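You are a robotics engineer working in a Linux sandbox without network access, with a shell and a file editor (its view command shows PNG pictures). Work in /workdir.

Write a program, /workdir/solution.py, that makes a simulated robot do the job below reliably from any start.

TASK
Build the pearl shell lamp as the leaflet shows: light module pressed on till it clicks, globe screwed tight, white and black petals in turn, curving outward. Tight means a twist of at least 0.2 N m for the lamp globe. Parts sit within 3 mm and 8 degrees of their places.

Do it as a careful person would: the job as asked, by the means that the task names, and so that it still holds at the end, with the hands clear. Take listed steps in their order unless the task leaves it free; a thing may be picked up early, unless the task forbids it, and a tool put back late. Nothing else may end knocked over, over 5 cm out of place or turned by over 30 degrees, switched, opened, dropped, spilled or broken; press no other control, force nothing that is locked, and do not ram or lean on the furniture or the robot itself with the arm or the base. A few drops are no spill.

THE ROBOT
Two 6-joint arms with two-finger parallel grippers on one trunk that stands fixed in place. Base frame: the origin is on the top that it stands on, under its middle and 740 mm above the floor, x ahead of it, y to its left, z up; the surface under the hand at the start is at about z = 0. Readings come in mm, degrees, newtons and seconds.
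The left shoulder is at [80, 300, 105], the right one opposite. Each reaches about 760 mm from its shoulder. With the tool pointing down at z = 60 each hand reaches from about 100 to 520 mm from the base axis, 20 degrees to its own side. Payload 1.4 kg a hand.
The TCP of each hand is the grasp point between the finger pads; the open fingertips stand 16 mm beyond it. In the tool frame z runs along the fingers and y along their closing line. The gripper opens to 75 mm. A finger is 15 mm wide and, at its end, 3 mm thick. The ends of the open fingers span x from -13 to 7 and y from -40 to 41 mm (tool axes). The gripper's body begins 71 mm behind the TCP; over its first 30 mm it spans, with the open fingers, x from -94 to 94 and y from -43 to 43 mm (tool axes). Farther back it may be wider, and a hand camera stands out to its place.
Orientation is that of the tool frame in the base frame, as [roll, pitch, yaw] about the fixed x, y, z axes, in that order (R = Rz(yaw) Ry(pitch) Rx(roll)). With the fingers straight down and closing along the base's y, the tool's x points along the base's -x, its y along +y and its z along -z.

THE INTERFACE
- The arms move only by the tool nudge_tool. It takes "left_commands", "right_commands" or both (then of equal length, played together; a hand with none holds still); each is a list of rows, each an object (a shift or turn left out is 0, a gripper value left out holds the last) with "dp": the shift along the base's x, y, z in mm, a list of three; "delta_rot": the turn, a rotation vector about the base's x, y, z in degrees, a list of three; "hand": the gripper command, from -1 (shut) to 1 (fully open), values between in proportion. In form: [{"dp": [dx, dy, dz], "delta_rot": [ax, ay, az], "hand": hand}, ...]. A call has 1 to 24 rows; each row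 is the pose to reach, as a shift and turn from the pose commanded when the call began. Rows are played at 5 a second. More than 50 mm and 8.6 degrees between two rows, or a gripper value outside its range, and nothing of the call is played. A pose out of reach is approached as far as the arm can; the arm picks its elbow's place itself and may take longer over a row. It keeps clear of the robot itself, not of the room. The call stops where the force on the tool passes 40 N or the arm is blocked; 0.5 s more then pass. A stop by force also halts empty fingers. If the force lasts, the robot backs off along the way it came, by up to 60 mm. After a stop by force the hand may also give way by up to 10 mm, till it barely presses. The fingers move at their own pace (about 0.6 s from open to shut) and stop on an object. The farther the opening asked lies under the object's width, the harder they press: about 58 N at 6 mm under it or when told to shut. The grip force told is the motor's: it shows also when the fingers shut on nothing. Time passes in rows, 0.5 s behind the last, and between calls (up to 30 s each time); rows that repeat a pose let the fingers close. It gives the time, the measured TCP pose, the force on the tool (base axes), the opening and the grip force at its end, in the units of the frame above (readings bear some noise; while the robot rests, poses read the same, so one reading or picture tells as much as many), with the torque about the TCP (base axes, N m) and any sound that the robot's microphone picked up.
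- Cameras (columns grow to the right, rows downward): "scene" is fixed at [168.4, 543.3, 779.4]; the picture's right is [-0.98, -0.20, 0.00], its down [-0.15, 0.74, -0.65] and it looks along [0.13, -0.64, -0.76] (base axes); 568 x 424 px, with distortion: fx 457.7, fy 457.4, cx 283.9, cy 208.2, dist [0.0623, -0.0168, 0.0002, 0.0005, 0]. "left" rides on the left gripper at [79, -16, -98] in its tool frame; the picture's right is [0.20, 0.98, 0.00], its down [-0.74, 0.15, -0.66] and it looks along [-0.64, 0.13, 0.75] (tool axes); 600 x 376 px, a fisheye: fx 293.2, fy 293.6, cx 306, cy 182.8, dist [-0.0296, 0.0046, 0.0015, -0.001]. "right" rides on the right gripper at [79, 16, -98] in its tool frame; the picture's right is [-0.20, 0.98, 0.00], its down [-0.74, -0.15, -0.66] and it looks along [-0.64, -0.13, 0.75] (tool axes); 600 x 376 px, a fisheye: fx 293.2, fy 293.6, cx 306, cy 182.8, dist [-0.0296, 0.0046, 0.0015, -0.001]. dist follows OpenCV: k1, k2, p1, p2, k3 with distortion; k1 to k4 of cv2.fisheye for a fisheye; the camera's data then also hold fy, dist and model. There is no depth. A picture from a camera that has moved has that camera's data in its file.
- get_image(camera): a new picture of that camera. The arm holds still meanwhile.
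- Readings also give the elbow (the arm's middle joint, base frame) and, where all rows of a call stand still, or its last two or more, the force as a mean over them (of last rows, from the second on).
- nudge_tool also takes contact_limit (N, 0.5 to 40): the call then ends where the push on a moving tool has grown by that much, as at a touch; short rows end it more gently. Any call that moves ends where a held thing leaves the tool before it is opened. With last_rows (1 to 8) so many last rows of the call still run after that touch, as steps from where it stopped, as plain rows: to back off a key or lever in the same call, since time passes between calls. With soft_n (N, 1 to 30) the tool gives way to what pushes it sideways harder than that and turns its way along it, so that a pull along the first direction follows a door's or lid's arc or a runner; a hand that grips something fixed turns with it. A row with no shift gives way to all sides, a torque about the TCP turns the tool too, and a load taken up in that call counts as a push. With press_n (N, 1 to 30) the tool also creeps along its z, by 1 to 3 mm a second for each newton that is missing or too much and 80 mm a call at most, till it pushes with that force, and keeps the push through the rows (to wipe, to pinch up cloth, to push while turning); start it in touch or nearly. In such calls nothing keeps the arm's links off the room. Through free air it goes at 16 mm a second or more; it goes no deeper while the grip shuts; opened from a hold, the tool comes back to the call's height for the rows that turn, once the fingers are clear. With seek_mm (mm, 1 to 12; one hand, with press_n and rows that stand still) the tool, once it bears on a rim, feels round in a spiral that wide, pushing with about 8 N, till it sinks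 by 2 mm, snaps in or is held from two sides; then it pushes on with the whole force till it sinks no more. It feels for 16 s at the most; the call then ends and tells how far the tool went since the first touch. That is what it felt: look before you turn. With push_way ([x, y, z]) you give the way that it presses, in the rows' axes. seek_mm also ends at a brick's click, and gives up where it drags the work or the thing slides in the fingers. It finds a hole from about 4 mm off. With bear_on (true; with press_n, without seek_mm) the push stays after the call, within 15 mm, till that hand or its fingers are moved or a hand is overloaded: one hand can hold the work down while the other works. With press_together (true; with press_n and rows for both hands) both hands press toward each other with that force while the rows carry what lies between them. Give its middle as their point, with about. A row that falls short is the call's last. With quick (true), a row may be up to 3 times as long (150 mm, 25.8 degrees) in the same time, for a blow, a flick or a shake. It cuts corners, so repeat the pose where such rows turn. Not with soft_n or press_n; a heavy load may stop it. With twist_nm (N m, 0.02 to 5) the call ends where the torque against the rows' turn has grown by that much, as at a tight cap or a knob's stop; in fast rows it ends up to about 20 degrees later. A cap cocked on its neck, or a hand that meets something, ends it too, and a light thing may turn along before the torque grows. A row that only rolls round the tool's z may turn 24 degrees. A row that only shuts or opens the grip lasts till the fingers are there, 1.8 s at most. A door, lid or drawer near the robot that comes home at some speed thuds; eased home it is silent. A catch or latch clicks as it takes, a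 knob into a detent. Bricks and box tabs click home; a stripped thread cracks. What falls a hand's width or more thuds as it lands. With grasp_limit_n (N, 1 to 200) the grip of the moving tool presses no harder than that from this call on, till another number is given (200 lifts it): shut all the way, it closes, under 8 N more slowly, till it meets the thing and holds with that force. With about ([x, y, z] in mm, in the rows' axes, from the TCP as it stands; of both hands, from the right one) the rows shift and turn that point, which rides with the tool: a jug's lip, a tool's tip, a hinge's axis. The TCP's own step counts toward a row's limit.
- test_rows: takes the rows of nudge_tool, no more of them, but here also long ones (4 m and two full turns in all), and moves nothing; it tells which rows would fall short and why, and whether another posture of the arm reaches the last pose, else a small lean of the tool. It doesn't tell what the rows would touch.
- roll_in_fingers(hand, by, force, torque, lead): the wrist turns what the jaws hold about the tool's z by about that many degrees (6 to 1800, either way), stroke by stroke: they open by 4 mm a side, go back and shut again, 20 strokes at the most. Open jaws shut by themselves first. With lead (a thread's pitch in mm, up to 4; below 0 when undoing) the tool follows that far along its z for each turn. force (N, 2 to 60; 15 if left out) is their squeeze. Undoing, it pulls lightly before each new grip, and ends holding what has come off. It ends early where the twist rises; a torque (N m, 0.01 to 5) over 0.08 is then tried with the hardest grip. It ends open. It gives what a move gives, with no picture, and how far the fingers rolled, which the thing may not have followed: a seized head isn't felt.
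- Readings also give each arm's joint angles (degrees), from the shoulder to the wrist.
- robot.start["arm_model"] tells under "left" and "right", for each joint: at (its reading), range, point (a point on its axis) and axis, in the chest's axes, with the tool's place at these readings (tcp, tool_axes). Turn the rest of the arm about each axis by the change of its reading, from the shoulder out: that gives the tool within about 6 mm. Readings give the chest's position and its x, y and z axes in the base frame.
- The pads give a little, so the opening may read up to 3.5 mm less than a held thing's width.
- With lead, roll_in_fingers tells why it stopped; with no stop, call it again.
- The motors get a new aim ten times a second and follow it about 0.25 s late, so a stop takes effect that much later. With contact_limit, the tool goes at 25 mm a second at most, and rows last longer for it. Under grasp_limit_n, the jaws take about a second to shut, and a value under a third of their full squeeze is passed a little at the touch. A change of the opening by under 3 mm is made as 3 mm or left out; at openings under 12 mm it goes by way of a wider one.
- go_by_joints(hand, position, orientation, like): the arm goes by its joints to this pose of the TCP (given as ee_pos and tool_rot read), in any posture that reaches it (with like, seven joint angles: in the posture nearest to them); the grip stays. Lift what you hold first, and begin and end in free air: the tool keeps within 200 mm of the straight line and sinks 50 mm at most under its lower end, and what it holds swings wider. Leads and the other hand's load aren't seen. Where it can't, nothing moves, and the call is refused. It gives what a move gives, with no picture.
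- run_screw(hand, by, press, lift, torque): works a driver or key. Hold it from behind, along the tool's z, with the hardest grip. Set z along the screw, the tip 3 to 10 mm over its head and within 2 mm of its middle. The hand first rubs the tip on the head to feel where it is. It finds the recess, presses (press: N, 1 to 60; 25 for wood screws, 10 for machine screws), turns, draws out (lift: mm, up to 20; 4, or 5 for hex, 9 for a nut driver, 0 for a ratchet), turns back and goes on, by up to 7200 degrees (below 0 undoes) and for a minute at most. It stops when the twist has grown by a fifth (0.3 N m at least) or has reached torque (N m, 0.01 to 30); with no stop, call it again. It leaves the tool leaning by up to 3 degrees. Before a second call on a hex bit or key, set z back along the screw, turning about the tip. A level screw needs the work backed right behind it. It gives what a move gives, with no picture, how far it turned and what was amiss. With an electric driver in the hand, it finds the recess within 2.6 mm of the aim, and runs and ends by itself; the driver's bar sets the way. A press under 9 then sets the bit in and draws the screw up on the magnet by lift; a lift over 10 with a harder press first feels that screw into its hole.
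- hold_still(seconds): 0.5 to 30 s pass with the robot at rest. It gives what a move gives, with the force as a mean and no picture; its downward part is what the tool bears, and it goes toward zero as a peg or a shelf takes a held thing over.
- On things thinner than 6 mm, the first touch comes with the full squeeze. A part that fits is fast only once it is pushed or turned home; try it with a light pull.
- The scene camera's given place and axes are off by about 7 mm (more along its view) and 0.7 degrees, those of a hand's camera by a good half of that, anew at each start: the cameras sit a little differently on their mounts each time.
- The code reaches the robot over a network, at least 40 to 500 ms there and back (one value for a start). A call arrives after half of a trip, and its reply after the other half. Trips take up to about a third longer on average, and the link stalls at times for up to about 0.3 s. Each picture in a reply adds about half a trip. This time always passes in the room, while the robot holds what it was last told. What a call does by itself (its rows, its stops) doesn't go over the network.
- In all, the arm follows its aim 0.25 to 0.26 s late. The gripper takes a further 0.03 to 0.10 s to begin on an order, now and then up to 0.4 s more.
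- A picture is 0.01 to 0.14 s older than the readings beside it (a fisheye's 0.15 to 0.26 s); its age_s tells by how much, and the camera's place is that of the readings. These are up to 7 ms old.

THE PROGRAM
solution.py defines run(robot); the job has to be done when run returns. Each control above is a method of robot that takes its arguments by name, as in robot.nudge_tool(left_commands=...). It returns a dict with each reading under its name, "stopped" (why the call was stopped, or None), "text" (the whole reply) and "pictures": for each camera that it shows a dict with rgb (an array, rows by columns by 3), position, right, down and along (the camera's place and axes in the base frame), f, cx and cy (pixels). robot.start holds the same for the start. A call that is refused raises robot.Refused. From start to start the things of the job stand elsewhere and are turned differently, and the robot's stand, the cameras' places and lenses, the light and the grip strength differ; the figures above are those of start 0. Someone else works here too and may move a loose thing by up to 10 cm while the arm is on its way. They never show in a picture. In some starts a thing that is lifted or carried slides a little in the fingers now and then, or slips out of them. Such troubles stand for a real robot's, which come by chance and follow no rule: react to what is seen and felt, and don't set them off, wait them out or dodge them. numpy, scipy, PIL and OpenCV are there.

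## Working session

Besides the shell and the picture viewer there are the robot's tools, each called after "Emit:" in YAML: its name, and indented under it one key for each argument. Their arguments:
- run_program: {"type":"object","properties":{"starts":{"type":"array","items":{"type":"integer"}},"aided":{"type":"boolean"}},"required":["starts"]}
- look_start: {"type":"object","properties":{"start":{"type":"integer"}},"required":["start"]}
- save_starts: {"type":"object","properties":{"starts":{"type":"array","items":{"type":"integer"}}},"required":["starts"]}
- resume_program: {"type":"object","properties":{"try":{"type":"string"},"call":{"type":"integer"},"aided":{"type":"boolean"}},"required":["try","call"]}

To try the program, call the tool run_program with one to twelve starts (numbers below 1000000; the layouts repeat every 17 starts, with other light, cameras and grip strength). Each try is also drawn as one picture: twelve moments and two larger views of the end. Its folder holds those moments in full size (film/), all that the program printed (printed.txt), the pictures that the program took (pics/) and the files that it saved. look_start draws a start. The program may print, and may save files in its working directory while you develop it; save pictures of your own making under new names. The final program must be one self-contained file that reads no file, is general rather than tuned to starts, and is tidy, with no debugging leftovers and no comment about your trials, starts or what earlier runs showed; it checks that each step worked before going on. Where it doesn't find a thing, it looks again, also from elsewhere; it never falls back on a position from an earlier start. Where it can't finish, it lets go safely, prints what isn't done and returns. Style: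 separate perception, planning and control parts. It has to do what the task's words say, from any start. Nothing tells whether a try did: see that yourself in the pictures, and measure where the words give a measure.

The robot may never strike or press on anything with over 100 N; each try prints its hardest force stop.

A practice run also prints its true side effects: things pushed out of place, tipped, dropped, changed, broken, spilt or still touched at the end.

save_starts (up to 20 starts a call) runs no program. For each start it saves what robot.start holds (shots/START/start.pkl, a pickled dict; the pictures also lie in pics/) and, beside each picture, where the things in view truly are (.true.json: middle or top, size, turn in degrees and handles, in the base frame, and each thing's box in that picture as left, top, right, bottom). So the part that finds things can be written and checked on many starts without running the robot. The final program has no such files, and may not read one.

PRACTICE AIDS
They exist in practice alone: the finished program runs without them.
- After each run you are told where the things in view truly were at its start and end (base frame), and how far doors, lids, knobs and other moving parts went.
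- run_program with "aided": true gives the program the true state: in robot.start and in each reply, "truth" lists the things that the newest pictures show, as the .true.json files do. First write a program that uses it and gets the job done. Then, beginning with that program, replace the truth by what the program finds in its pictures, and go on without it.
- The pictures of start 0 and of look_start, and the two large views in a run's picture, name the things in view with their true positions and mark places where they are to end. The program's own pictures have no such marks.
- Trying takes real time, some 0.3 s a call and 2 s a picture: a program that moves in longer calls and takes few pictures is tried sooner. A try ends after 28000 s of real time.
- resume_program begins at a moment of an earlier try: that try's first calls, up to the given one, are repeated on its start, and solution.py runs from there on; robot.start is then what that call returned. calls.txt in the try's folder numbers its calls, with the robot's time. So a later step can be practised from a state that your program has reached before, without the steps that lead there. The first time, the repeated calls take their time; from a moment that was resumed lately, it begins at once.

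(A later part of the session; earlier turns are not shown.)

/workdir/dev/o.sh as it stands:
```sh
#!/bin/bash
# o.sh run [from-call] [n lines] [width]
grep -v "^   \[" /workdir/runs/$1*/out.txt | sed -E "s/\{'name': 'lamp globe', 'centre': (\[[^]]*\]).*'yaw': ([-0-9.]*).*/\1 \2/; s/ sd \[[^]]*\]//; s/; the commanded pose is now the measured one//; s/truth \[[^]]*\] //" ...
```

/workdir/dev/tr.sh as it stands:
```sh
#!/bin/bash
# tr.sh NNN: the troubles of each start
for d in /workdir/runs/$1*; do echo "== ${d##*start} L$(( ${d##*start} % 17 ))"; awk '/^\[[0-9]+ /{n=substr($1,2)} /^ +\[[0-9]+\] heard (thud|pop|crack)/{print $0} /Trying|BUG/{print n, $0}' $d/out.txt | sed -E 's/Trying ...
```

Emit:
run_program:
  starts: [412,413,414,415,416,417,418,419,420,421,422,423]
  aided: true

```text
start 412: the program ran to its end; ended at 1573 s after 868 calls; force stops 0; side effects: none; picture: runs/062_start412/film.png
truly, at the start (base frame, mm): lamp base middle [219.0, 35.0, 31.0], turned -147.0 degrees; lamp battery middle [149.0, -132.0, 20.0], turned -44.0 degrees; white shell petal middle [410.0, 43.0, 10.0], turned -35.0 degrees; white shell petal middle [449.0, 167.0, 10.0], turned 162.0 degrees; white shell petal middle [246.0, 231.0, 10.0], turned -136.0 degrees; black shell petal middle [169.0, -312.0, 10.0], turned 80.0 degrees; black shell petal middle [501.0, -415.0, 10.0], turned 6.0 degrees; black shell petal middle [414.0, -318.0, 16.0], turned -97.0 degrees; light module middle [427.0, -249.0, 12.0], turned -85.0 degrees; lamp globe middle [416.0, -69.0, 29.0], turned 8.0 degrees; leaflet middle [616.0, -19.0, 133.0], turned -89.0 degrees; polished half shell middle [670.0, -500.0, 6.0], turned -90.0 degrees; polished half shell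 middle [610.0, -650.0, 6.0], turned -20.0 degrees
truly, at the end (base frame, mm): lamp base middle [219.0, 35.0, 31.0], turned -147.0 degrees; white shell petal middle [215.0, 110.0, 74.0], turned 3.0 degrees; white shell petal middle [156.0, -6.0, 74.0], turned 123.0 degrees; white shell petal middle [286.0, 1.0, 74.0], turned -117.0 degrees; black shell petal middle [282.0, 76.0, 74.0], turned -57.0 degrees; black shell petal middle [224.0, -40.0, 74.0], turned -177.0 degrees; black shell petal middle [152.0, 69.0, 74.0], turned 63.0 degrees; lamp globe middle [219.0, 35.0, 83.0], turned 142.0 degrees
4 troubles; The lamp is built. | [868 1573s] END cpu 117

start 413: the program ran to its end; ended at 1211 s after 758 calls; force stops 0; side effects: none; picture: runs/062_start413/film.png
truly, at the start (base frame, mm): lamp base middle [395.0, 28.0, 31.0], turned 164.0 degrees; lamp battery middle [205.0, -175.0, 20.0], turned 8.0 degrees; white shell petal middle [110.0, 117.0, 10.0], turned 10.0 degrees; white shell petal middle [449.0, 348.0, 10.0], turned 13.0 degrees; white shell petal middle [267.0, 262.0, 10.0], turned -133.0 degrees; black shell petal middle [115.0, -77.0, 10.0], turned -102.0 degrees; black shell petal middle [216.0, -21.0, 10.0], turned -32.0 degrees; black shell petal middle [494.0, -252.0, 10.0], turned 79.0 degrees; light module middle [139.0, 56.0, 12.0], turned 95.0 degrees; lamp globe middle [318.0, -346.0, 29.0], turned -73.0 degrees; polished half shell middle [670.0, -350.0, 6.0], turned -90.0 degrees; leaflet middle [664.0, 128.0, 133.0], turned -90.0 degrees; polished half shell middle [610.0, -500.0, 6.0], turned -20.0 degrees
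truly, at the end (base frame, mm): lamp base middle [396.0, 28.0, 31.0], turned 164.0 degrees; white shell petal middle [378.0, 101.0, 74.0], turned 14.0 degrees; white shell petal middle [342.0, -24.0, 74.0], turned 134.0 degrees; white shell petal middle [468.0, 7.0, 74.0], turned -106.0 degrees; black shell petal middle [414.0, -45.0, 74.0], turned -166.0 degrees; black shell petal middle [324.0, 48.0, 74.0], turned 74.0 degrees; black shell petal middle [450.0, 80.0, 74.0], turned -46.0 degrees; lamp globe middle [396.0, 28.0, 83.0], turned -160.0 degrees
2 troubles; The lamp is built. | [758 1211s] END cpu 98

start 414: the program ran to its end; ended at 1447 s after 799 calls; force stops 0; side effects: none; picture: runs/062_start414/film.png
truly, at the start (base frame, mm): lamp base middle [417.0, 17.0, 31.0], turned -11.0 degrees; lamp battery middle [496.0, 235.0, 20.0], turned -177.0 degrees; white shell petal middle [272.0, 51.0, 10.0], turned 145.0 degrees; white shell petal middle [280.0, 396.0, 10.0], turned 78.0 degrees; white shell petal middle [115.0, -17.0, 10.0], turned -120.0 degrees; black shell petal middle [351.0, -267.0, 16.0], turned 96.0 degrees; black shell petal middle [313.0, -446.0, 10.0], turned 14.0 degrees; black shell petal middle [296.0, -278.0, 10.0], turned -48.0 degrees; light module middle [72.0, -132.0, 12.0], turned 130.0 degrees; lamp globe middle [231.0, -76.0, 29.0], turned 98.0 degrees; leaflet middle [650.0, 80.0, 133.0], turned -95.0 degrees; polished half shell middle [670.0, -450.0, 6.0], turned -90.0 degrees; polished half shell middle [610.0, -600.0, 6.0], turned -20.0 degrees
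truly, at the end (base frame, mm): lamp base middle [417.0, 17.0, 31.0], turned -11.0 degrees; white shell petal middle [368.0, -40.0, 74.0], turned 139.0 degrees; white shell petal middle [491.0, 3.0, 74.0], turned -101.0 degrees; white shell petal middle [393.0, 88.0, 74.0], turned 19.0 degrees; black shell petal middle [343.0, 31.0, 74.0], turned 79.0 degrees; black shell petal middle [466.0, 74.0, 74.0], turned -41.0 degrees; black shell petal middle [442.0, -54.0, 74.0], turned -161.0 degrees; lamp globe middle [417.0, 17.0, 83.0], turned -161.0 degrees
1 troubles; The lamp is built. | [799 1447s] END cpu 106

start 415: the program ran to its end; ended at 1669 s after 946 calls; force stops 0; side effects: petal white1 is still touched; picture: runs/062_start415/film.png
truly, at the start (base frame, mm): lamp base middle [160.0, 23.0, 31.0], turned -81.0 degrees; lamp battery middle [504.0, -32.0, 20.0], turned 177.0 degrees; white shell petal middle [466.0, 162.0, 10.0], turned 104.0 degrees; white shell petal middle [462.0, 302.0, 10.0], turned 4.0 degrees; white shell petal middle [337.0, -2.0, 10.0], turned 28.0 degrees; black shell petal middle [322.0, -127.0, 10.0], turned -170.0 degrees; black shell petal middle [433.0, -186.0, 10.0], turned -121.0 degrees; black shell petal middle [515.0, -443.0, 10.0], turned 92.0 degrees; light module middle [321.0, 120.0, 12.0], turned -67.0 degrees; lamp globe middle [479.0, 51.0, 29.0], turned 112.0 degrees; leaflet middle [658.0, 116.0, 133.0], turned -86.0 degrees; polished half shell middle [670.0, -400.0, 6.0], turned -90.0 degrees; polished half shell middle [610.0, -550.0, 6.0], turned -20.0 degrees
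truly, at the end (base frame, mm): lamp base middle [301.0, 14.0, 31.0], turned -27.0 degrees; white shell petal middle [195.0, -470.0, 256.0], turned 135.0 degrees; white shell petal middle [365.0, 54.0, 74.0], turned -57.0 degrees; white shell petal middle [234.0, 49.0, 74.0], turned 63.0 degrees; black shell petal middle [319.0, -132.0, 10.0], turned -173.0 degrees; black shell petal middle [433.0, -186.0, 10.0], turned -121.0 degrees; black shell petal middle [515.0, -443.0, 10.0], turned 92.0 degrees; lamp globe middle [301.0, 14.0, 83.0], turned -143.0 degrees
27 troubles; Not done: fitting white petal 3, fitting black petal 1, fitting black petal 2, fitting black petal 3 | [946 1669s] END cpu 80

start 416: the program ran to its end; ended at 2106 s after 1188 calls; force stops 0; side effects: none; picture: runs/062_start416/film.png
truly, at the start (base frame, mm): lamp base middle [390.0, 248.0, 31.0], turned 105.0 degrees; lamp battery middle [147.0, 341.0, 20.0], turned 97.0 degrees; white shell petal middle [182.0, 490.0, 10.0], turned -16.0 degrees; white shell petal middle [352.0, 467.0, 16.0], turned -73.0 degrees; white shell petal middle [326.0, 391.0, 10.0], turned -93.0 degrees; black shell petal middle [480.0, -91.0, 10.0], turned -46.0 degrees; black shell petal middle [453.0, 40.0, 10.0], turned 47.0 degrees; black shell petal middle [255.0, -27.0, 10.0], turned -33.0 degrees; light module middle [77.0, 84.0, 12.0], turned 75.0 degrees; lamp globe middle [191.0, 158.0, 29.0], turned -133.0 degrees; leaflet middle [616.0, 333.0, 133.0], turned -89.0 degrees; polished half shell middle [610.0, -300.0, 6.0], turned -20.0 degrees; polished half shell middle [670.0, -150.0, 6.0], turned -90.0 degrees
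truly, at the end (base frame, mm): lamp base middle [388.0, 240.0, 31.0], turned 99.0 degrees; white shell petal middle [399.0, 166.0, 74.0], turned -171.0 degrees; white shell petal middle [318.0, 267.0, 74.0], turned 69.0 degrees; white shell petal middle [446.0, 288.0, 74.0], turned -51.0 degrees; black shell petal middle [376.0, 315.0, 74.0], turned 9.0 degrees; black shell petal middle [458.0, 214.0, 74.0], turned -111.0 degrees; black shell petal middle [330.0, 193.0, 74.0], turned 129.0 degrees; lamp globe middle [388.0, 240.0, 83.0], turned 105.0 degrees
4 troubles; The lamp is built. | [1188 2106s] END cpu 146

start 417: the program ran to its end; ended at 2224 s after 1213 calls; force stops 1, the hardest at 43 N; side effects: none; picture: runs/062_start417/film.png
truly, at the start (base frame, mm): lamp base middle [379.0, 136.0, 31.0], turned 166.0 degrees; lamp battery middle [180.0, -17.0, 20.0], turned -173.0 degrees; white shell petal middle [297.0, 377.0, 10.0], turned -23.0 degrees; white shell petal middle [405.0, 559.0, 10.0], turned 109.0 degrees; white shell petal middle [164.0, 97.0, 10.0], turned 79.0 degrees; black shell petal middle [298.0, -55.0, 2.0], turned 157.0 degrees; black shell petal middle [366.0, -303.0, 10.0], turned -91.0 degrees; black shell petal middle [473.0, -88.0, 10.0], turned -4.0 degrees; light module middle [466.0, 316.0, 12.0], turned -121.0 degrees; lamp globe middle [238.0, -136.0, 29.0], turned 158.0 degrees; leaflet middle [636.0, 368.0, 133.0], turned -83.0 degrees; polished half shell middle [610.0, -400.0, 6.0], turned -20.0 degrees; polished half shell middle [670.0, -250.0, 6.0], turned -90.0 degrees
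truly, at the end (base frame, mm): lamp base middle [397.0, 141.0, 31.0], turned 154.0 degrees; white shell petal middle [401.0, 66.0, 74.0], turned -176.0 degrees; white shell petal middle [330.0, 175.0, 74.0], turned 64.0 degrees; white shell petal middle [460.0, 183.0, 74.0], turned -56.0 degrees; black shell petal middle [245.0, 1.0, 10.0], turned -46.0 degrees; black shell petal middle [335.0, 99.0, 74.0], turned 124.0 degrees; black shell petal middle [392.0, 216.0, 74.0], turned 4.0 degrees; lamp globe middle [397.0, 141.0, 83.0], turned -97.0 degrees
12 troubles; Not done: fitting black petal 3 | [1213 2224s] END cpu 130

start 418: the program ran to its end; ended at 1759 s after 847 calls; force stops 0; side effects: none; picture: runs/062_start418/film.png
truly, at the start (base frame, mm): lamp base middle [328.0, -203.0, 31.0], turned -44.0 degrees; lamp battery middle [257.0, 53.0, 20.0], turned -17.0 degrees; white shell petal middle [159.0, -10.0, 10.0], turned 96.0 degrees; white shell petal middle [466.0, 45.0, 10.0], turned -125.0 degrees; white shell petal middle [126.0, -189.0, 10.0], turned 172.0 degrees; black shell petal middle [247.0, -626.0, 10.0], turned -33.0 degrees; black shell petal middle [485.0, -548.0, 10.0], turned 172.0 degrees; black shell petal middle [285.0, -497.0, 10.0], turned 157.0 degrees; light module middle [425.0, -379.0, 12.0], turned -98.0 degrees; lamp globe middle [124.0, -497.0, 29.0], turned -174.0 degrees; leaflet middle [632.0, -185.0, 133.0], turned -90.0 degrees
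truly, at the end (base frame, mm): lamp base middle [329.0, -204.0, 31.0], turned -44.0 degrees; white shell petal middle [401.0, -184.0, 74.0], turned -74.0 degrees; white shell petal middle [310.0, -277.0, 74.0], turned 166.0 degrees; white shell petal middle [275.0, -151.0, 74.0], turned 46.0 degrees; black shell petal middle [383.0, -256.0, 74.0], turned -134.0 degrees; black shell petal middle [256.0, -224.0, 74.0], turned 106.0 degrees; black shell petal middle [347.0, -131.0, 74.0], turned -14.0 degrees; lamp globe middle [329.0, -204.0, 83.0], turned 23.0 degrees
3 troubles; The lamp is built. | [847 1758s] END cpu 120

start 419: the program ran to its end; ended at 1353 s after 733 calls; force stops 0; side effects: none; picture: runs/062_start419/film.png
truly, at the start (base frame, mm): lamp base middle [190.0, 104.0, 31.0], turned 73.0 degrees; lamp battery middle [287.0, 531.0, 20.0], turned -104.0 degrees; white shell petal middle [247.0, 336.0, 10.0], turned 151.0 degrees; white shell petal middle [144.0, 367.0, 10.0], turned 174.0 degrees; white shell petal middle [386.0, 194.0, 10.0], turned 12.0 degrees; black shell petal middle [223.0, -112.0, 10.0], turned -176.0 degrees; black shell petal middle [428.0, -178.0, 10.0], turned -13.0 degrees; black shell petal middle [312.0, -147.0, 10.0], turned 43.0 degrees; light module middle [427.0, 304.0, 12.0], turned 167.0 degrees; lamp globe middle [491.0, 52.0, 29.0], turned -3.0 degrees; leaflet middle [610.0, 394.0, 133.0], turned -102.0 degrees; polished half shell middle [610.0, -300.0, 6.0], turned -20.0 degrees; polished half shell middle [670.0, -150.0, 6.0], turned -90.0 degrees
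truly, at the end (base frame, mm): lamp base middle [190.0, 104.0, 31.0], turned 73.0 degrees; white shell petal middle [139.0, 159.0, 74.0], turned 43.0 degrees; white shell petal middle [264.0, 121.0, 74.0], turned -77.0 degrees; white shell petal middle [168.0, 32.0, 74.0], turned 163.0 degrees; black shell petal middle [241.0, 49.0, 74.0], turned -137.0 degrees; black shell petal middle [212.0, 176.0, 74.0], turned -17.0 degrees; black shell petal middle [117.0, 87.0, 74.0], turned 103.0 degrees; lamp globe middle [190.0, 104.0, 83.0], turned -162.0 degrees; leaflet middle [610.0, 394.0, 133.0], turned -102.0 degrees
0 troubles; The lamp is built. | [733 1353s] END cpu 96

start 420: the program ran to its end; ended at 1463 s after 850 calls; force stops 0; side effects: none; picture: runs/062_start420/film.png
truly, at the start (base frame, mm): lamp base middle [356.0, -13.0, 31.0], turned -98.0 degrees; lamp battery middle [102.0, -37.0, 20.0], turned -146.0 degrees; white shell petal middle [173.0, 154.0, 10.0], turned -19.0 degrees; white shell petal middle [310.0, 109.0, 10.0], turned 108.0 degrees; white shell petal middle [250.0, 195.0, 10.0], turned -109.0 degrees; black shell petal middle [185.0, 1.0, 10.0], turned -147.0 degrees; black shell petal middle [253.0, -302.0, 10.0], turned 46.0 degrees; black shell petal middle [285.0, -196.0, 10.0], turned 85.0 degrees; light module middle [470.0, -200.0, 12.0], turned -144.0 degrees; lamp globe middle [179.0, -152.0, 29.0], turned -74.0 degrees; leaflet middle [602.0, 113.0, 133.0], turned -94.0 degrees; polished half shell middle [670.0, -400.0, 6.0], turned -90.0 degrees; polished half shell middle [610.0, -550.0, 6.0], turned -20.0 degrees
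truly, at the end (base frame, mm): lamp base middle [356.0, -13.0, 31.0], turned -98.0 degrees; white shell petal middle [367.0, 61.0, 74.0], turned -8.0 degrees; white shell petal middle [415.0, -60.0, 74.0], turned -128.0 degrees; white shell petal middle [286.0, -41.0, 74.0], turned 112.0 degrees; black shell petal middle [345.0, -88.0, 74.0], turned 172.0 degrees; black shell petal middle [426.0, 15.0, 74.0], turned -68.0 degrees; black shell petal middle [297.0, 33.0, 74.0], turned 52.0 degrees; lamp globe middle [356.0, -13.0, 83.0], turned -137.0 degrees
3 troubles; The lamp is built. | [850 1463s] END cpu 116

start 421: the program ran to its end; ended at 2005 s after 937 calls; force stops 0; side effects: none; picture: runs/062_start421/film.png
truly, at the start (base frame, mm): lamp base middle [305.0, 54.0, 31.0], turned 174.0 degrees; lamp battery middle [284.0, 215.0, 20.0], turned 153.0 degrees; white shell petal middle [224.0, 383.0, 10.0], turned -22.0 degrees; white shell petal middle [424.0, 452.0, 10.0], turned -48.0 degrees; white shell petal middle [402.0, 309.0, 10.0], turned 171.0 degrees; black shell petal middle [461.0, -212.0, 10.0], turned 29.0 degrees; black shell petal middle [319.0, -314.0, 10.0], turned -163.0 degrees; black shell petal middle [317.0, -126.0, 10.0], turned -12.0 degrees; light module middle [199.0, -139.0, 12.0], turned 4.0 degrees; lamp globe middle [127.0, 92.0, 29.0], turned 127.0 degrees; leaflet middle [632.0, 174.0, 133.0], turned -86.0 degrees; polished half shell middle [670.0, -350.0, 6.0], turned -90.0 degrees; polished half shell middle [610.0, -500.0, 6.0], turned -20.0 degrees
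truly, at the end (base frame, mm): lamp base middle [305.0, 54.0, 31.0], turned 174.0 degrees; white shell petal middle [274.0, 123.0, 74.0], turned 24.0 degrees; white shell petal middle [380.0, 47.0, 74.0], turned -96.0 degrees; white shell petal middle [261.0, -7.0, 74.0], turned 144.0 degrees; black shell petal middle [336.0, -14.0, 74.0], turned -156.0 degrees; black shell petal middle [230.0, 61.0, 74.0], turned 84.0 degrees; black shell petal middle [349.0, 115.0, 74.0], turned -36.0 degrees; lamp globe middle [305.0, 54.0, 83.0], turned -55.0 degrees
5 troubles; The lamp is built. | [937 2005s] END cpu 159

start 422: the program ran to its end; ended at 1538 s after 721 calls; force stops 0; side effects: none; picture: runs/062_start422/film.png
truly, at the start (base frame, mm): lamp base middle [377.0, -178.0, 31.0], turned 82.0 degrees; lamp battery middle [212.0, 132.0, 20.0], turned 53.0 degrees; white shell petal middle [219.0, -105.0, 10.0], turned 29.0 degrees; white shell petal middle [133.0, -64.0, 10.0], turned -13.0 degrees; white shell petal middle [422.0, 20.0, 10.0], turned 174.0 degrees; black shell petal middle [309.0, -513.0, 10.0], turned 29.0 degrees; black shell petal middle [417.0, -481.0, 10.0], turned 151.0 degrees; black shell petal middle [202.0, -332.0, 10.0], turned -76.0 degrees; light module middle [249.0, 45.0, 12.0], turned 29.0 degrees; lamp globe middle [185.0, -214.0, 29.0], turned 43.0 degrees; leaflet middle [618.0, 63.0, 133.0], turned -83.0 degrees; polished half shell middle [670.0, -550.0, 6.0], turned -90.0 degrees
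truly, at the end (base frame, mm): lamp base middle [376.0, -178.0, 31.0], turned 81.0 degrees; white shell petal middle [365.0, -253.0, 74.0], turned 171.0 degrees; white shell petal middle [446.0, -151.0, 74.0], turned -69.0 degrees; white shell petal middle [318.0, -131.0, 74.0], turned 51.0 degrees; black shell petal middle [388.0, -104.0, 74.0], turned -9.0 degrees; black shell petal middle [435.0, -225.0, 74.0], turned -129.0 degrees; black shell petal middle [306.0, -205.0, 74.0], turned 111.0 degrees; lamp globe middle [376.0, -178.0, 83.0], turned 116.0 degrees
0 troubles; The lamp is built. | [721 1538s] END cpu 100

start 423: the program ran to its end; ended at 1458 s after 811 calls; force stops 0; side effects: none; picture: runs/062_start423/film.png
truly, at the start (base frame, mm): lamp base middle [328.0, -21.0, 31.0], turned -74.0 degrees; lamp battery middle [201.0, 203.0, 20.0], turned -63.0 degrees; white shell petal middle [394.0, 201.0, 10.0], turned -18.0 degrees; white shell petal middle [244.0, 135.0, 15.0], turned 81.0 degrees; white shell petal middle [144.0, 60.0, 10.0], turned 154.0 degrees; black shell petal middle [377.0, -399.0, 10.0], turned -145.0 degrees; black shell petal middle [76.0, -157.0, 10.0], turned 75.0 degrees; black shell petal middle [188.0, -248.0, 10.0], turned -161.0 degrees; light module middle [309.0, 129.0, 12.0], turned -8.0 degrees; lamp globe middle [497.0, -184.0, 29.0], turned 79.0 degrees; leaflet middle [588.0, 151.0, 133.0], turned -95.0 degrees; polished half shell middle [620.0, -400.0, 6.0], turned -90.0 degrees; polished half shell middle [560.0, -550.0, 6.0], turned -20.0 degrees
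truly, at the end (base frame, mm): lamp base middle [328.0, -21.0, 31.0], turned -74.0 degrees; white shell petal middle [402.0, -38.0, 74.0], turned -104.0 degrees; white shell petal middle [308.0, 52.0, 74.0], turned 16.0 degrees; white shell petal middle [276.0, -75.0, 74.0], turned 136.0 degrees; black shell petal middle [380.0, 34.0, 74.0], turned -44.0 degrees; black shell petal middle [255.0, -3.0, 74.0], turned 76.0 degrees; black shell petal middle [349.0, -93.0, 74.0], turned -164.0 degrees; lamp globe middle [328.0, -21.0, 83.0], turned -128.0 degrees; polished half shell middle [560.0, -550.0, 6.0], turned -20.0 degrees
3 troubles; The lamp is built. | [811 1458s] END cpu 130
```

```bash
cd /workdir; dev/tr.sh 062 14
```

```text
== 412 L4
525 the right arm stopped: the arm would meet the other arm.
540 the left arm stopped: the arm would meet the other arm.
553 the left arm stopped: the arm would meet the other arm.
566 the left arm stopped: the arm would meet the other arm.
== 413 L5
395 the right arm stopped: the arm would meet the robot's body.
402 the right arm stopped: the arm would meet the robot's body.
== 414 L6
72 the battery has not gone in well.
== 415 L7
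496 the white petal has not gone in well.
499 the white petal has swung in the fingers.
605 the right arm can't reach its goal.
618 the left hand has missed the white petal.
632 the left hand has missed the white petal.
646 the left hand has missed the white petal.
660 the left hand has missed the white petal.
674 the left hand has missed the white petal.
688 the left hand has missed the white petal.
701 the left hand has missed the white petal.
715 the left hand has missed the white petal.
729 the left hand has missed the white petal.
743 the left hand has missed the white petal.
757 the left hand has missed the white petal.
== 416 L8
618 the black petal has not gone in well.
812 the black petal has not gone in well.
946 the black petal has not gone in well.
1092 the black petal is not in its seat.
== 417 L9
397 the white petal has swung in the fingers.
680 the right arm can't reach its goal.
682 the black petal has swung in the fingers.
774 the black petal has not gone in well.
786 the lamp had to be looked for.
796 the left hand has missed the black petal.
810 the right arm : the force on the tool passed its limit at 43 N (the readings are from after the stop)
813 the black petal has swung in the fingers.
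874 the right arm can't reach its goal.
931 the lamp had to be looked for.
989 the lamp had to be looked for.
1081 the lamp had to be looked for.
== 418 L10
398 the white petal has not gone in well.
430 the white petal can't be seen over its slot.
453 the lamp had to be looked for.
== 419 L11
== 420 L12
408 the white petal has not gone in well.
432 the left arm stopped: the arm would meet the other arm.
661 the left arm stopped: the arm would meet the other arm.
== 421 L13
   [235] heard thud
234 the left arm : the held thing left the tool
309 the right arm stopped: the arm would meet the other arm.
397 the left arm : the held thing left the tool
802 the left arm : the held thing left the tool
828 the left hand has missed the black petal.
== 422 L14
== 423 L15
   [350] heard thud
349 the left arm : the held thing left the tool
   [374] heard thud
373 the left arm : the held thing left the tool
762 the right arm stopped: the arm would meet the other arm.
```

```bash
cd /workdir; dev/o.sh 062_start415 425 100 170
```

```text
[425 759s]   lamp True slots 3 seen 0.39 m 0.84 tilt 0 err [-2.1 0.4 1.8] dtilt 1.0
[430 768s]  m83  eye -123/25/246 s0.78  at -0.5,6.2,18.3 r 10,9,1 st 1.8,0.6,-4.7 Fz 2 err [ 1.1 -1.9 0.4] dtilt 1.2
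[433 772s]  m64 h8   at -1.6,-1.2,10.4 r 20,15,-1 st 2.2,-2.1,0.2 Fz -2 
[437 778s]   lamp True slots 2 seen 0.67 m 0.81 tilt 0 err [3.4 0.3 3.2] dtilt 0.5
[437 778s]  m69 h8 eye -72/32/249 s0.91  at 1.1,-2.8,11.2 r 21,15,-1 st 2.7,-1.6,0.7 Fz -0 err [0.6 3.5 2. ] dtilt 1.6
[439 780s]  m59 h8  go -3.7,11.0,6.6 at -2.9,12.8,7.3 r 20,15,-1 st 0.1,0.1,-0.1 Fz -1 
[441 782s]  m66 h8  go -3.7,11.0,-3.0 at -1.0,14.0,4.8 r 21,14,-0 st -0.8,0.4,1.8 Fz 14 
[442 784s]   raise -0.3 of -2.0
[444 785s]  m53 h8  go -3.7,1.3,6.6 at -4.2,3.0,7.9 r 21,15,-0 st -1.0,0.6,1.0 Fz -3 
[446 788s]  m62 h8  go -3.7,0.8,-3.0 at -2.6,4.2,3.5 r 21,15,0 st -0.9,0.2,2.4 Fz 12 
[448 789s]  m63 h8  go -3.7,0.3,6.6 at -4.9,1.9,6.1 r 21,15,-1 st -1.0,0.4,0.8 Fz -3 
[450 791s]  m66 h8  go -3.7,-0.2,-3.0 at -4.4,1.5,1.1 r 21,15,-0 st -0.2,0.1,1.0 Fz 9 
[452 793s]  m60 h8  go -5.2,2.9,6.6 at -6.0,3.3,8.2 r 20,15,-0 st -0.2,-0.1,0.5 Fz -3 
[454 796s]  m57 h8  go -5.2,2.4,-3.0 at -5.7,3.8,4.0 r 21,15,-1 st -0.6,-0.1,2.1 Fz 12 
[456 797s]  m56 h8  go -3.7,-0.5,6.6 at -5.4,-0.1,8.0 r 20,15,-0 st -0.9,0.1,1.0 Fz -4 
[458 799s]  m58 h8  go -3.7,-1.0,-3.0 at -3.4,0.9,4.1 r 22,16,-0 st -1.2,0.4,1.8 Fz 11 
[460 801s]  m54 h8  go -6.2,0.7,6.6 at -8.2,1.0,9.7 r 20,15,-1 st -1.3,0.7,1.4 Fz -3 
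[462 803s]  m59 h8  go -6.2,0.7,6.6 at -7.9,0.9,7.2 r 20,15,-0 st -0.5,-0.3,0.6 Fz 1 
[464 805s]  m49 h8  go -6.2,0.2,-3.0 at -2.8,2.6,3.7 r 21,14,0 st -0.6,0.4,1.2 Fz 8 
[464 805s]   planted 0.
[467 808s]  m57 h8  go -3.7,11.0,6.6 at -5.2,10.5,7.8 r 20,15,-0 st -1.0,0.2,1.0 Fz 0 
[469 810s]  m52 h8  go -3.7,11.0,-3.2 at -3.7,11.7,6.7 r 21,17,-1 st -5.3,0.2,3.5 Fz 10 
[470 812s]   raise -1.2 of -3.7
[472 813s]  m52 h8  go -3.7,1.3,6.6 at -9.1,2.0,7.9 r 20,19,-1 st -5.7,0.7,2.1 Fz -2 
[474 815s]  m57 h8  go -3.7,1.3,6.6 at -5.2,1.2,7.3 r 20,15,-0 st -0.4,-0.3,0.5 Fz 1 
[476 817s]  m48 h8  go -3.7,0.8,-3.2 at -2.2,2.4,2.1 r 21,15,0 st -1.1,0.5,1.4 Fz 9 
[478 819s]  m60 h8  go -3.7,0.3,6.6 at -5.0,0.8,8.0 r 20,16,-0 st -1.3,0.2,1.3 Fz -2 
[480 821s]  m54 h8  go -3.7,-0.2,-3.2 at -3.4,1.6,3.4 r 21,15,-0 st -1.4,0.3,1.9 Fz 10 
[482 823s]  m59 h8  go -5.2,-0.5,6.6 at -6.9,1.1,8.4 r 20,15,-0 st -1.5,0.4,1.5 Fz -4 
[484 824s]  m55 h8  go -5.2,-0.5,6.6 at -6.7,-1.1,7.7 r 20,16,-1 st -0.9,-0.3,0.4 Fz 1 
[486 827s]  m54 h8  go -5.2,-1.0,-3.2 at -6.5,-1.6,5.1 r 20,19,-1 st -5.3,-0.7,2.7 Fz 9 
[488 828s]  m59 h8  go -3.7,0.9,6.6 at -8.9,0.6,7.7 r 20,19,-2 st -4.8,-0.4,1.6 Fz -2 
[490 830s]  m56 h8  go -3.7,0.9,6.6 at -5.7,-0.8,7.1 r 20,16,-1 st -0.6,-0.5,0.2 Fz 2 
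[492 832s]  m55 h8  go -3.7,0.4,-3.2 at -6.3,0.6,3.6 r 20,20,-2 st -6.3,-0.3,0.7 Fz 9 
[494 834s]  m56 h8  go -6.2,3.5,6.6 at -7.4,3.9,7.4 r 20,16,-0 st -1.1,1.0,1.4 Fz -4 
[496 836s]  m60 h8  go -6.2,3.0,-3.2 at -8.5,3.7,5.2 r 20,21,-2 st -7.9,-0.4,2.6 Fz 8 
[496 836s]   planted 0.
Trying again: the white petal has not gone in well.
[499 841s] PASS cost 21.3 [234.9 -81.1 180.8]
Trying again: the white petal has swung in the fingers.
[508 857s] PASS cost 21.0 [275.1 103.3 146. ]
[520 882s]   take tilt 45 err [1.4 2.3 1.9] dtilt 0.5
[523 888s]   gap 15.3 slip [-1.9 -0. 0.7 -0. -0.3 -0. ]
[527 892s]   load other True 1 seen 0.78 q 0.75 step [ 0. -0.7 -0.2 1.5 -0.2 1.2] tilt 45 err [ 3.1 -0.1 -0.7] dtilt 1.8
[528 892s]   load own True 8 seen 0.64 q 0.68 step [-0.6 0.6 2.3 -2.5 1.1 -2.3] tilt 45 err [0.7 2.4 1.3] dtilt 0.3
[529 898s] PASS cost 8.3 [ 378.3 -107.9 132.5]
[535 908s]   load own True 1 seen 0.64 q 0.91 step [ 0.2 0.2 0.1 -0.1 -0.3 -0.5] tilt 59 err [-1.2 -1.1 -1.8] dtilt -0.7
[543 922s]   take tilt 59 err [ 2.1 -0.9 2.4] dtilt -0.3
[546 927s]   gap 3.6 slip [-1.9 -0. 1. -0. -0.2 -0. ]
[550 931s]   load other True 1 seen 0.67 q 0.94 step [-0.5 -0.9 -0.8 -0.4 -0.6 0.7] tilt 59 err [ 2. -0.1 0.8] dtilt -0.6
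[551 936s] FITP right cost 3.1 [114. -11.3 26. ] az -141 down 49.6
[555 949s]   lamp True slots 3 seen 0.39 m 0.87 tilt 0 err [-1.9 -0.5 1.8] dtilt 1.0
[559 955s]  m68 h8 eye -123/25/245 s0.80  at -3.1,5.0,23.0 r 10,9,0 st 1.0,0.5,-1.9 Fz 2 err [ 0.3 -1.3 3. ] dtilt -0.1
[562 958s]  m64 h8   at 0.3,-0.9,10.6 r 21,15,0 st 3.5,-2.0,-0.3 Fz -1 
[567 965s]   lamp True slots 2 seen 0.70 m 0.79 tilt 0 err [3.3 0.1 3.7] dtilt 0.7
[567 965s]  m72 h8 eye -76/23/237 s0.91  at -0.0,-1.0,11.8 r 21,15,-1 st -0.4,-0.1,1.2 Fz -2 err [1. 1.5 3.7] dtilt 0.7
[569 967s]  m57 h8  go -3.7,11.0,6.6 at -4.1,12.8,7.6 r 20,15,-1 st 0.1,-0.3,0.2 Fz 1 
[571 969s]  m60 h8  go -3.7,11.0,-3.5 at 0.9,14.2,5.9 r 21,13,-0 st -0.6,0.8,2.1 Fz 11 
[572 970s]   raise -0.5 of -3.0
[574 972s]  m70 h8  go -3.7,1.3,6.6 at -5.1,3.0,7.1 r 21,16,-1 st -1.3,0.7,1.8 Fz -3 
[576 974s]  m60 h8  go -3.7,0.8,-3.5 at -1.5,4.7,4.6 r 22,14,-1 st -0.8,0.6,2.7 Fz 11 
[578 976s]  m71   go -3.7,0.3,6.6 at -7.6,2.1,9.0 r 20,17,-1 st -3.8,0.2,2.5 Fz -3 
[580 977s]  m58 h8  go -3.7,0.3,6.6 at -5.1,1.0,6.8 r 20,15,-1 st 0.4,0.1,-0.0 Fz 3 
[582 980s]  m49 h8  go -3.7,-0.2,-3.5 at 0.9,1.6,0.7 r 21,14,0 st 0.4,0.1,0.2 Fz 6 
[584 983s]  m47 h8  go 1.9,1.1,-3.2 at 1.7,1.3,0.9 r 6,13,-0 st -0.5,-0.1,2.5 Fz 2 
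[587 985s]  m52 h8  go 4.2,1.3,-2.5 at 2.3,1.4,0.9 r 7,14,-0 st -0.6,-0.6,2.8 Fz 7 
[590 988s]  m53 h8  go 4.8,1.4,-2.5 at 2.9,1.6,1.5 r 7,14,-0 st -0.5,-0.6,3.1 Fz 6 
[592 991s]  m41 h8  go 3.8,1.0,-6.1 at 3.1,1.7,-5.3 r -0,0,-0 st 0.7,0.9,0.3 Fz 2 
[594 993s]  m47 h8  go 1.8,1.0,-12.8 at 2.1,0.8,-9.2 r -1,0,0 st -0.3,-0.1,-0.4 Fz 3 
[596 995s]  m45 h8  go 1.2,0.5,-16.7 at -22.9,1.6,-6.5 r -2,19,-8 st -26.9,0.3,3.5 Fz 8 
[598 998s]  m49 h8  go -13.8,0.9,-16.7 at -28.7,2.7,-8.6 r -1,15,-8 st -22.6,1.2,0.3 Fz -4 
[600 1000s]  m50 h8  go -15.0,1.6,-18.8 at -8.4,0.9,-9.9 r -2,-1,2 st -0.7,-0.5,-0.3 Fz 3 
[602 1003s]  m43 h8  go -5.0,0.6,-20.1 at -39.4,5.0,-3.4 r -1,28,-12 st -38.9,2.3,8.1 Fz 12 
[602 1003s]   planted 3.4
[605 1007s]  m34 h8  go -3.7,11.0,6.6 at 43.9,12.1,18.2 r 19,-20,11 st 42.3,3.6,5.7 Fz 8 
Trying again: the right arm can't reach its goal.
[607 1010s] PASS cost 19.7 [385.3 -88.3 134. ]
[618 1031s]   take tilt 10 err [32.8 -3.9 18. ] dtilt 30.6
Trying again: the left hand has missed the white petal.
[624 1044s] PASS cost 19.8 [341. 17.9 135.7]
[632 1060s]   take tilt 31 err [ 40.6 -10.5 -6.8] dtilt 3.9
Trying again: the left hand has missed the white petal.
[638 1072s] PASS cost 20.1 [237.2 12.3 194. ]
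[646 1088s]   take tilt 16 err [31.4 -4.5 10.9] dtilt 22.6
Trying again: the left hand has missed the white petal.
[652 1099s] PASS cost 20.2 [284.6 111.1 196.1]
[660 1115s]   take tilt 31 err [24. 3.7 21.2] dtilt 37.3
Trying again: the left hand has missed the white petal.
[666 1126s] PASS cost 20.2 [367.5 -30.2 135.3]
[674 1140s]   take tilt 37 err [28.7 -4.7 11. ] dtilt 20.6
Trying again: the left hand has missed the white petal.
[680 1152s] PASS cost 20.3 [294.6 -16. 161.6]
[688 1167s]   take tilt 26 err [22.8 -0.2 21.4] dtilt 38.8
Trying again: the left hand has missed the white petal.
[694 1178s] PASS cost 20.4 [360.2 -6. 216.4]
[701 1191s]   take tilt 37 err [23. -2.8 22.2] dtilt 36.1
Trying again: the left hand has missed the white petal.
[707 1202s] PASS cost 20.5 [290.7 83. 157.6]
[715 1216s]   take tilt 42 err [26.3 0.3 16.1] dtilt 27.2
Trying again: the left hand has missed the white petal.
```

```bash
cd /workdir; ls; wc -l src/*.py; cat solution.py
```

```text
build.sh
dev
pics
runs
shots
solution.py
src
start0
versions
view
   142 src/10_geometry.py
   135 src/15_shapes.py
   383 src/20_vision.py
   465 src/25_world.py
   194 src/30_room.py
   541 src/35_routes.py
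   309 src/40_control.py
   559 src/50_job.py
  2728 total
import sys,os; sys.path.insert(0,'/workdir/dev'); import wrap
run=wrap.make(limit=1500)
```

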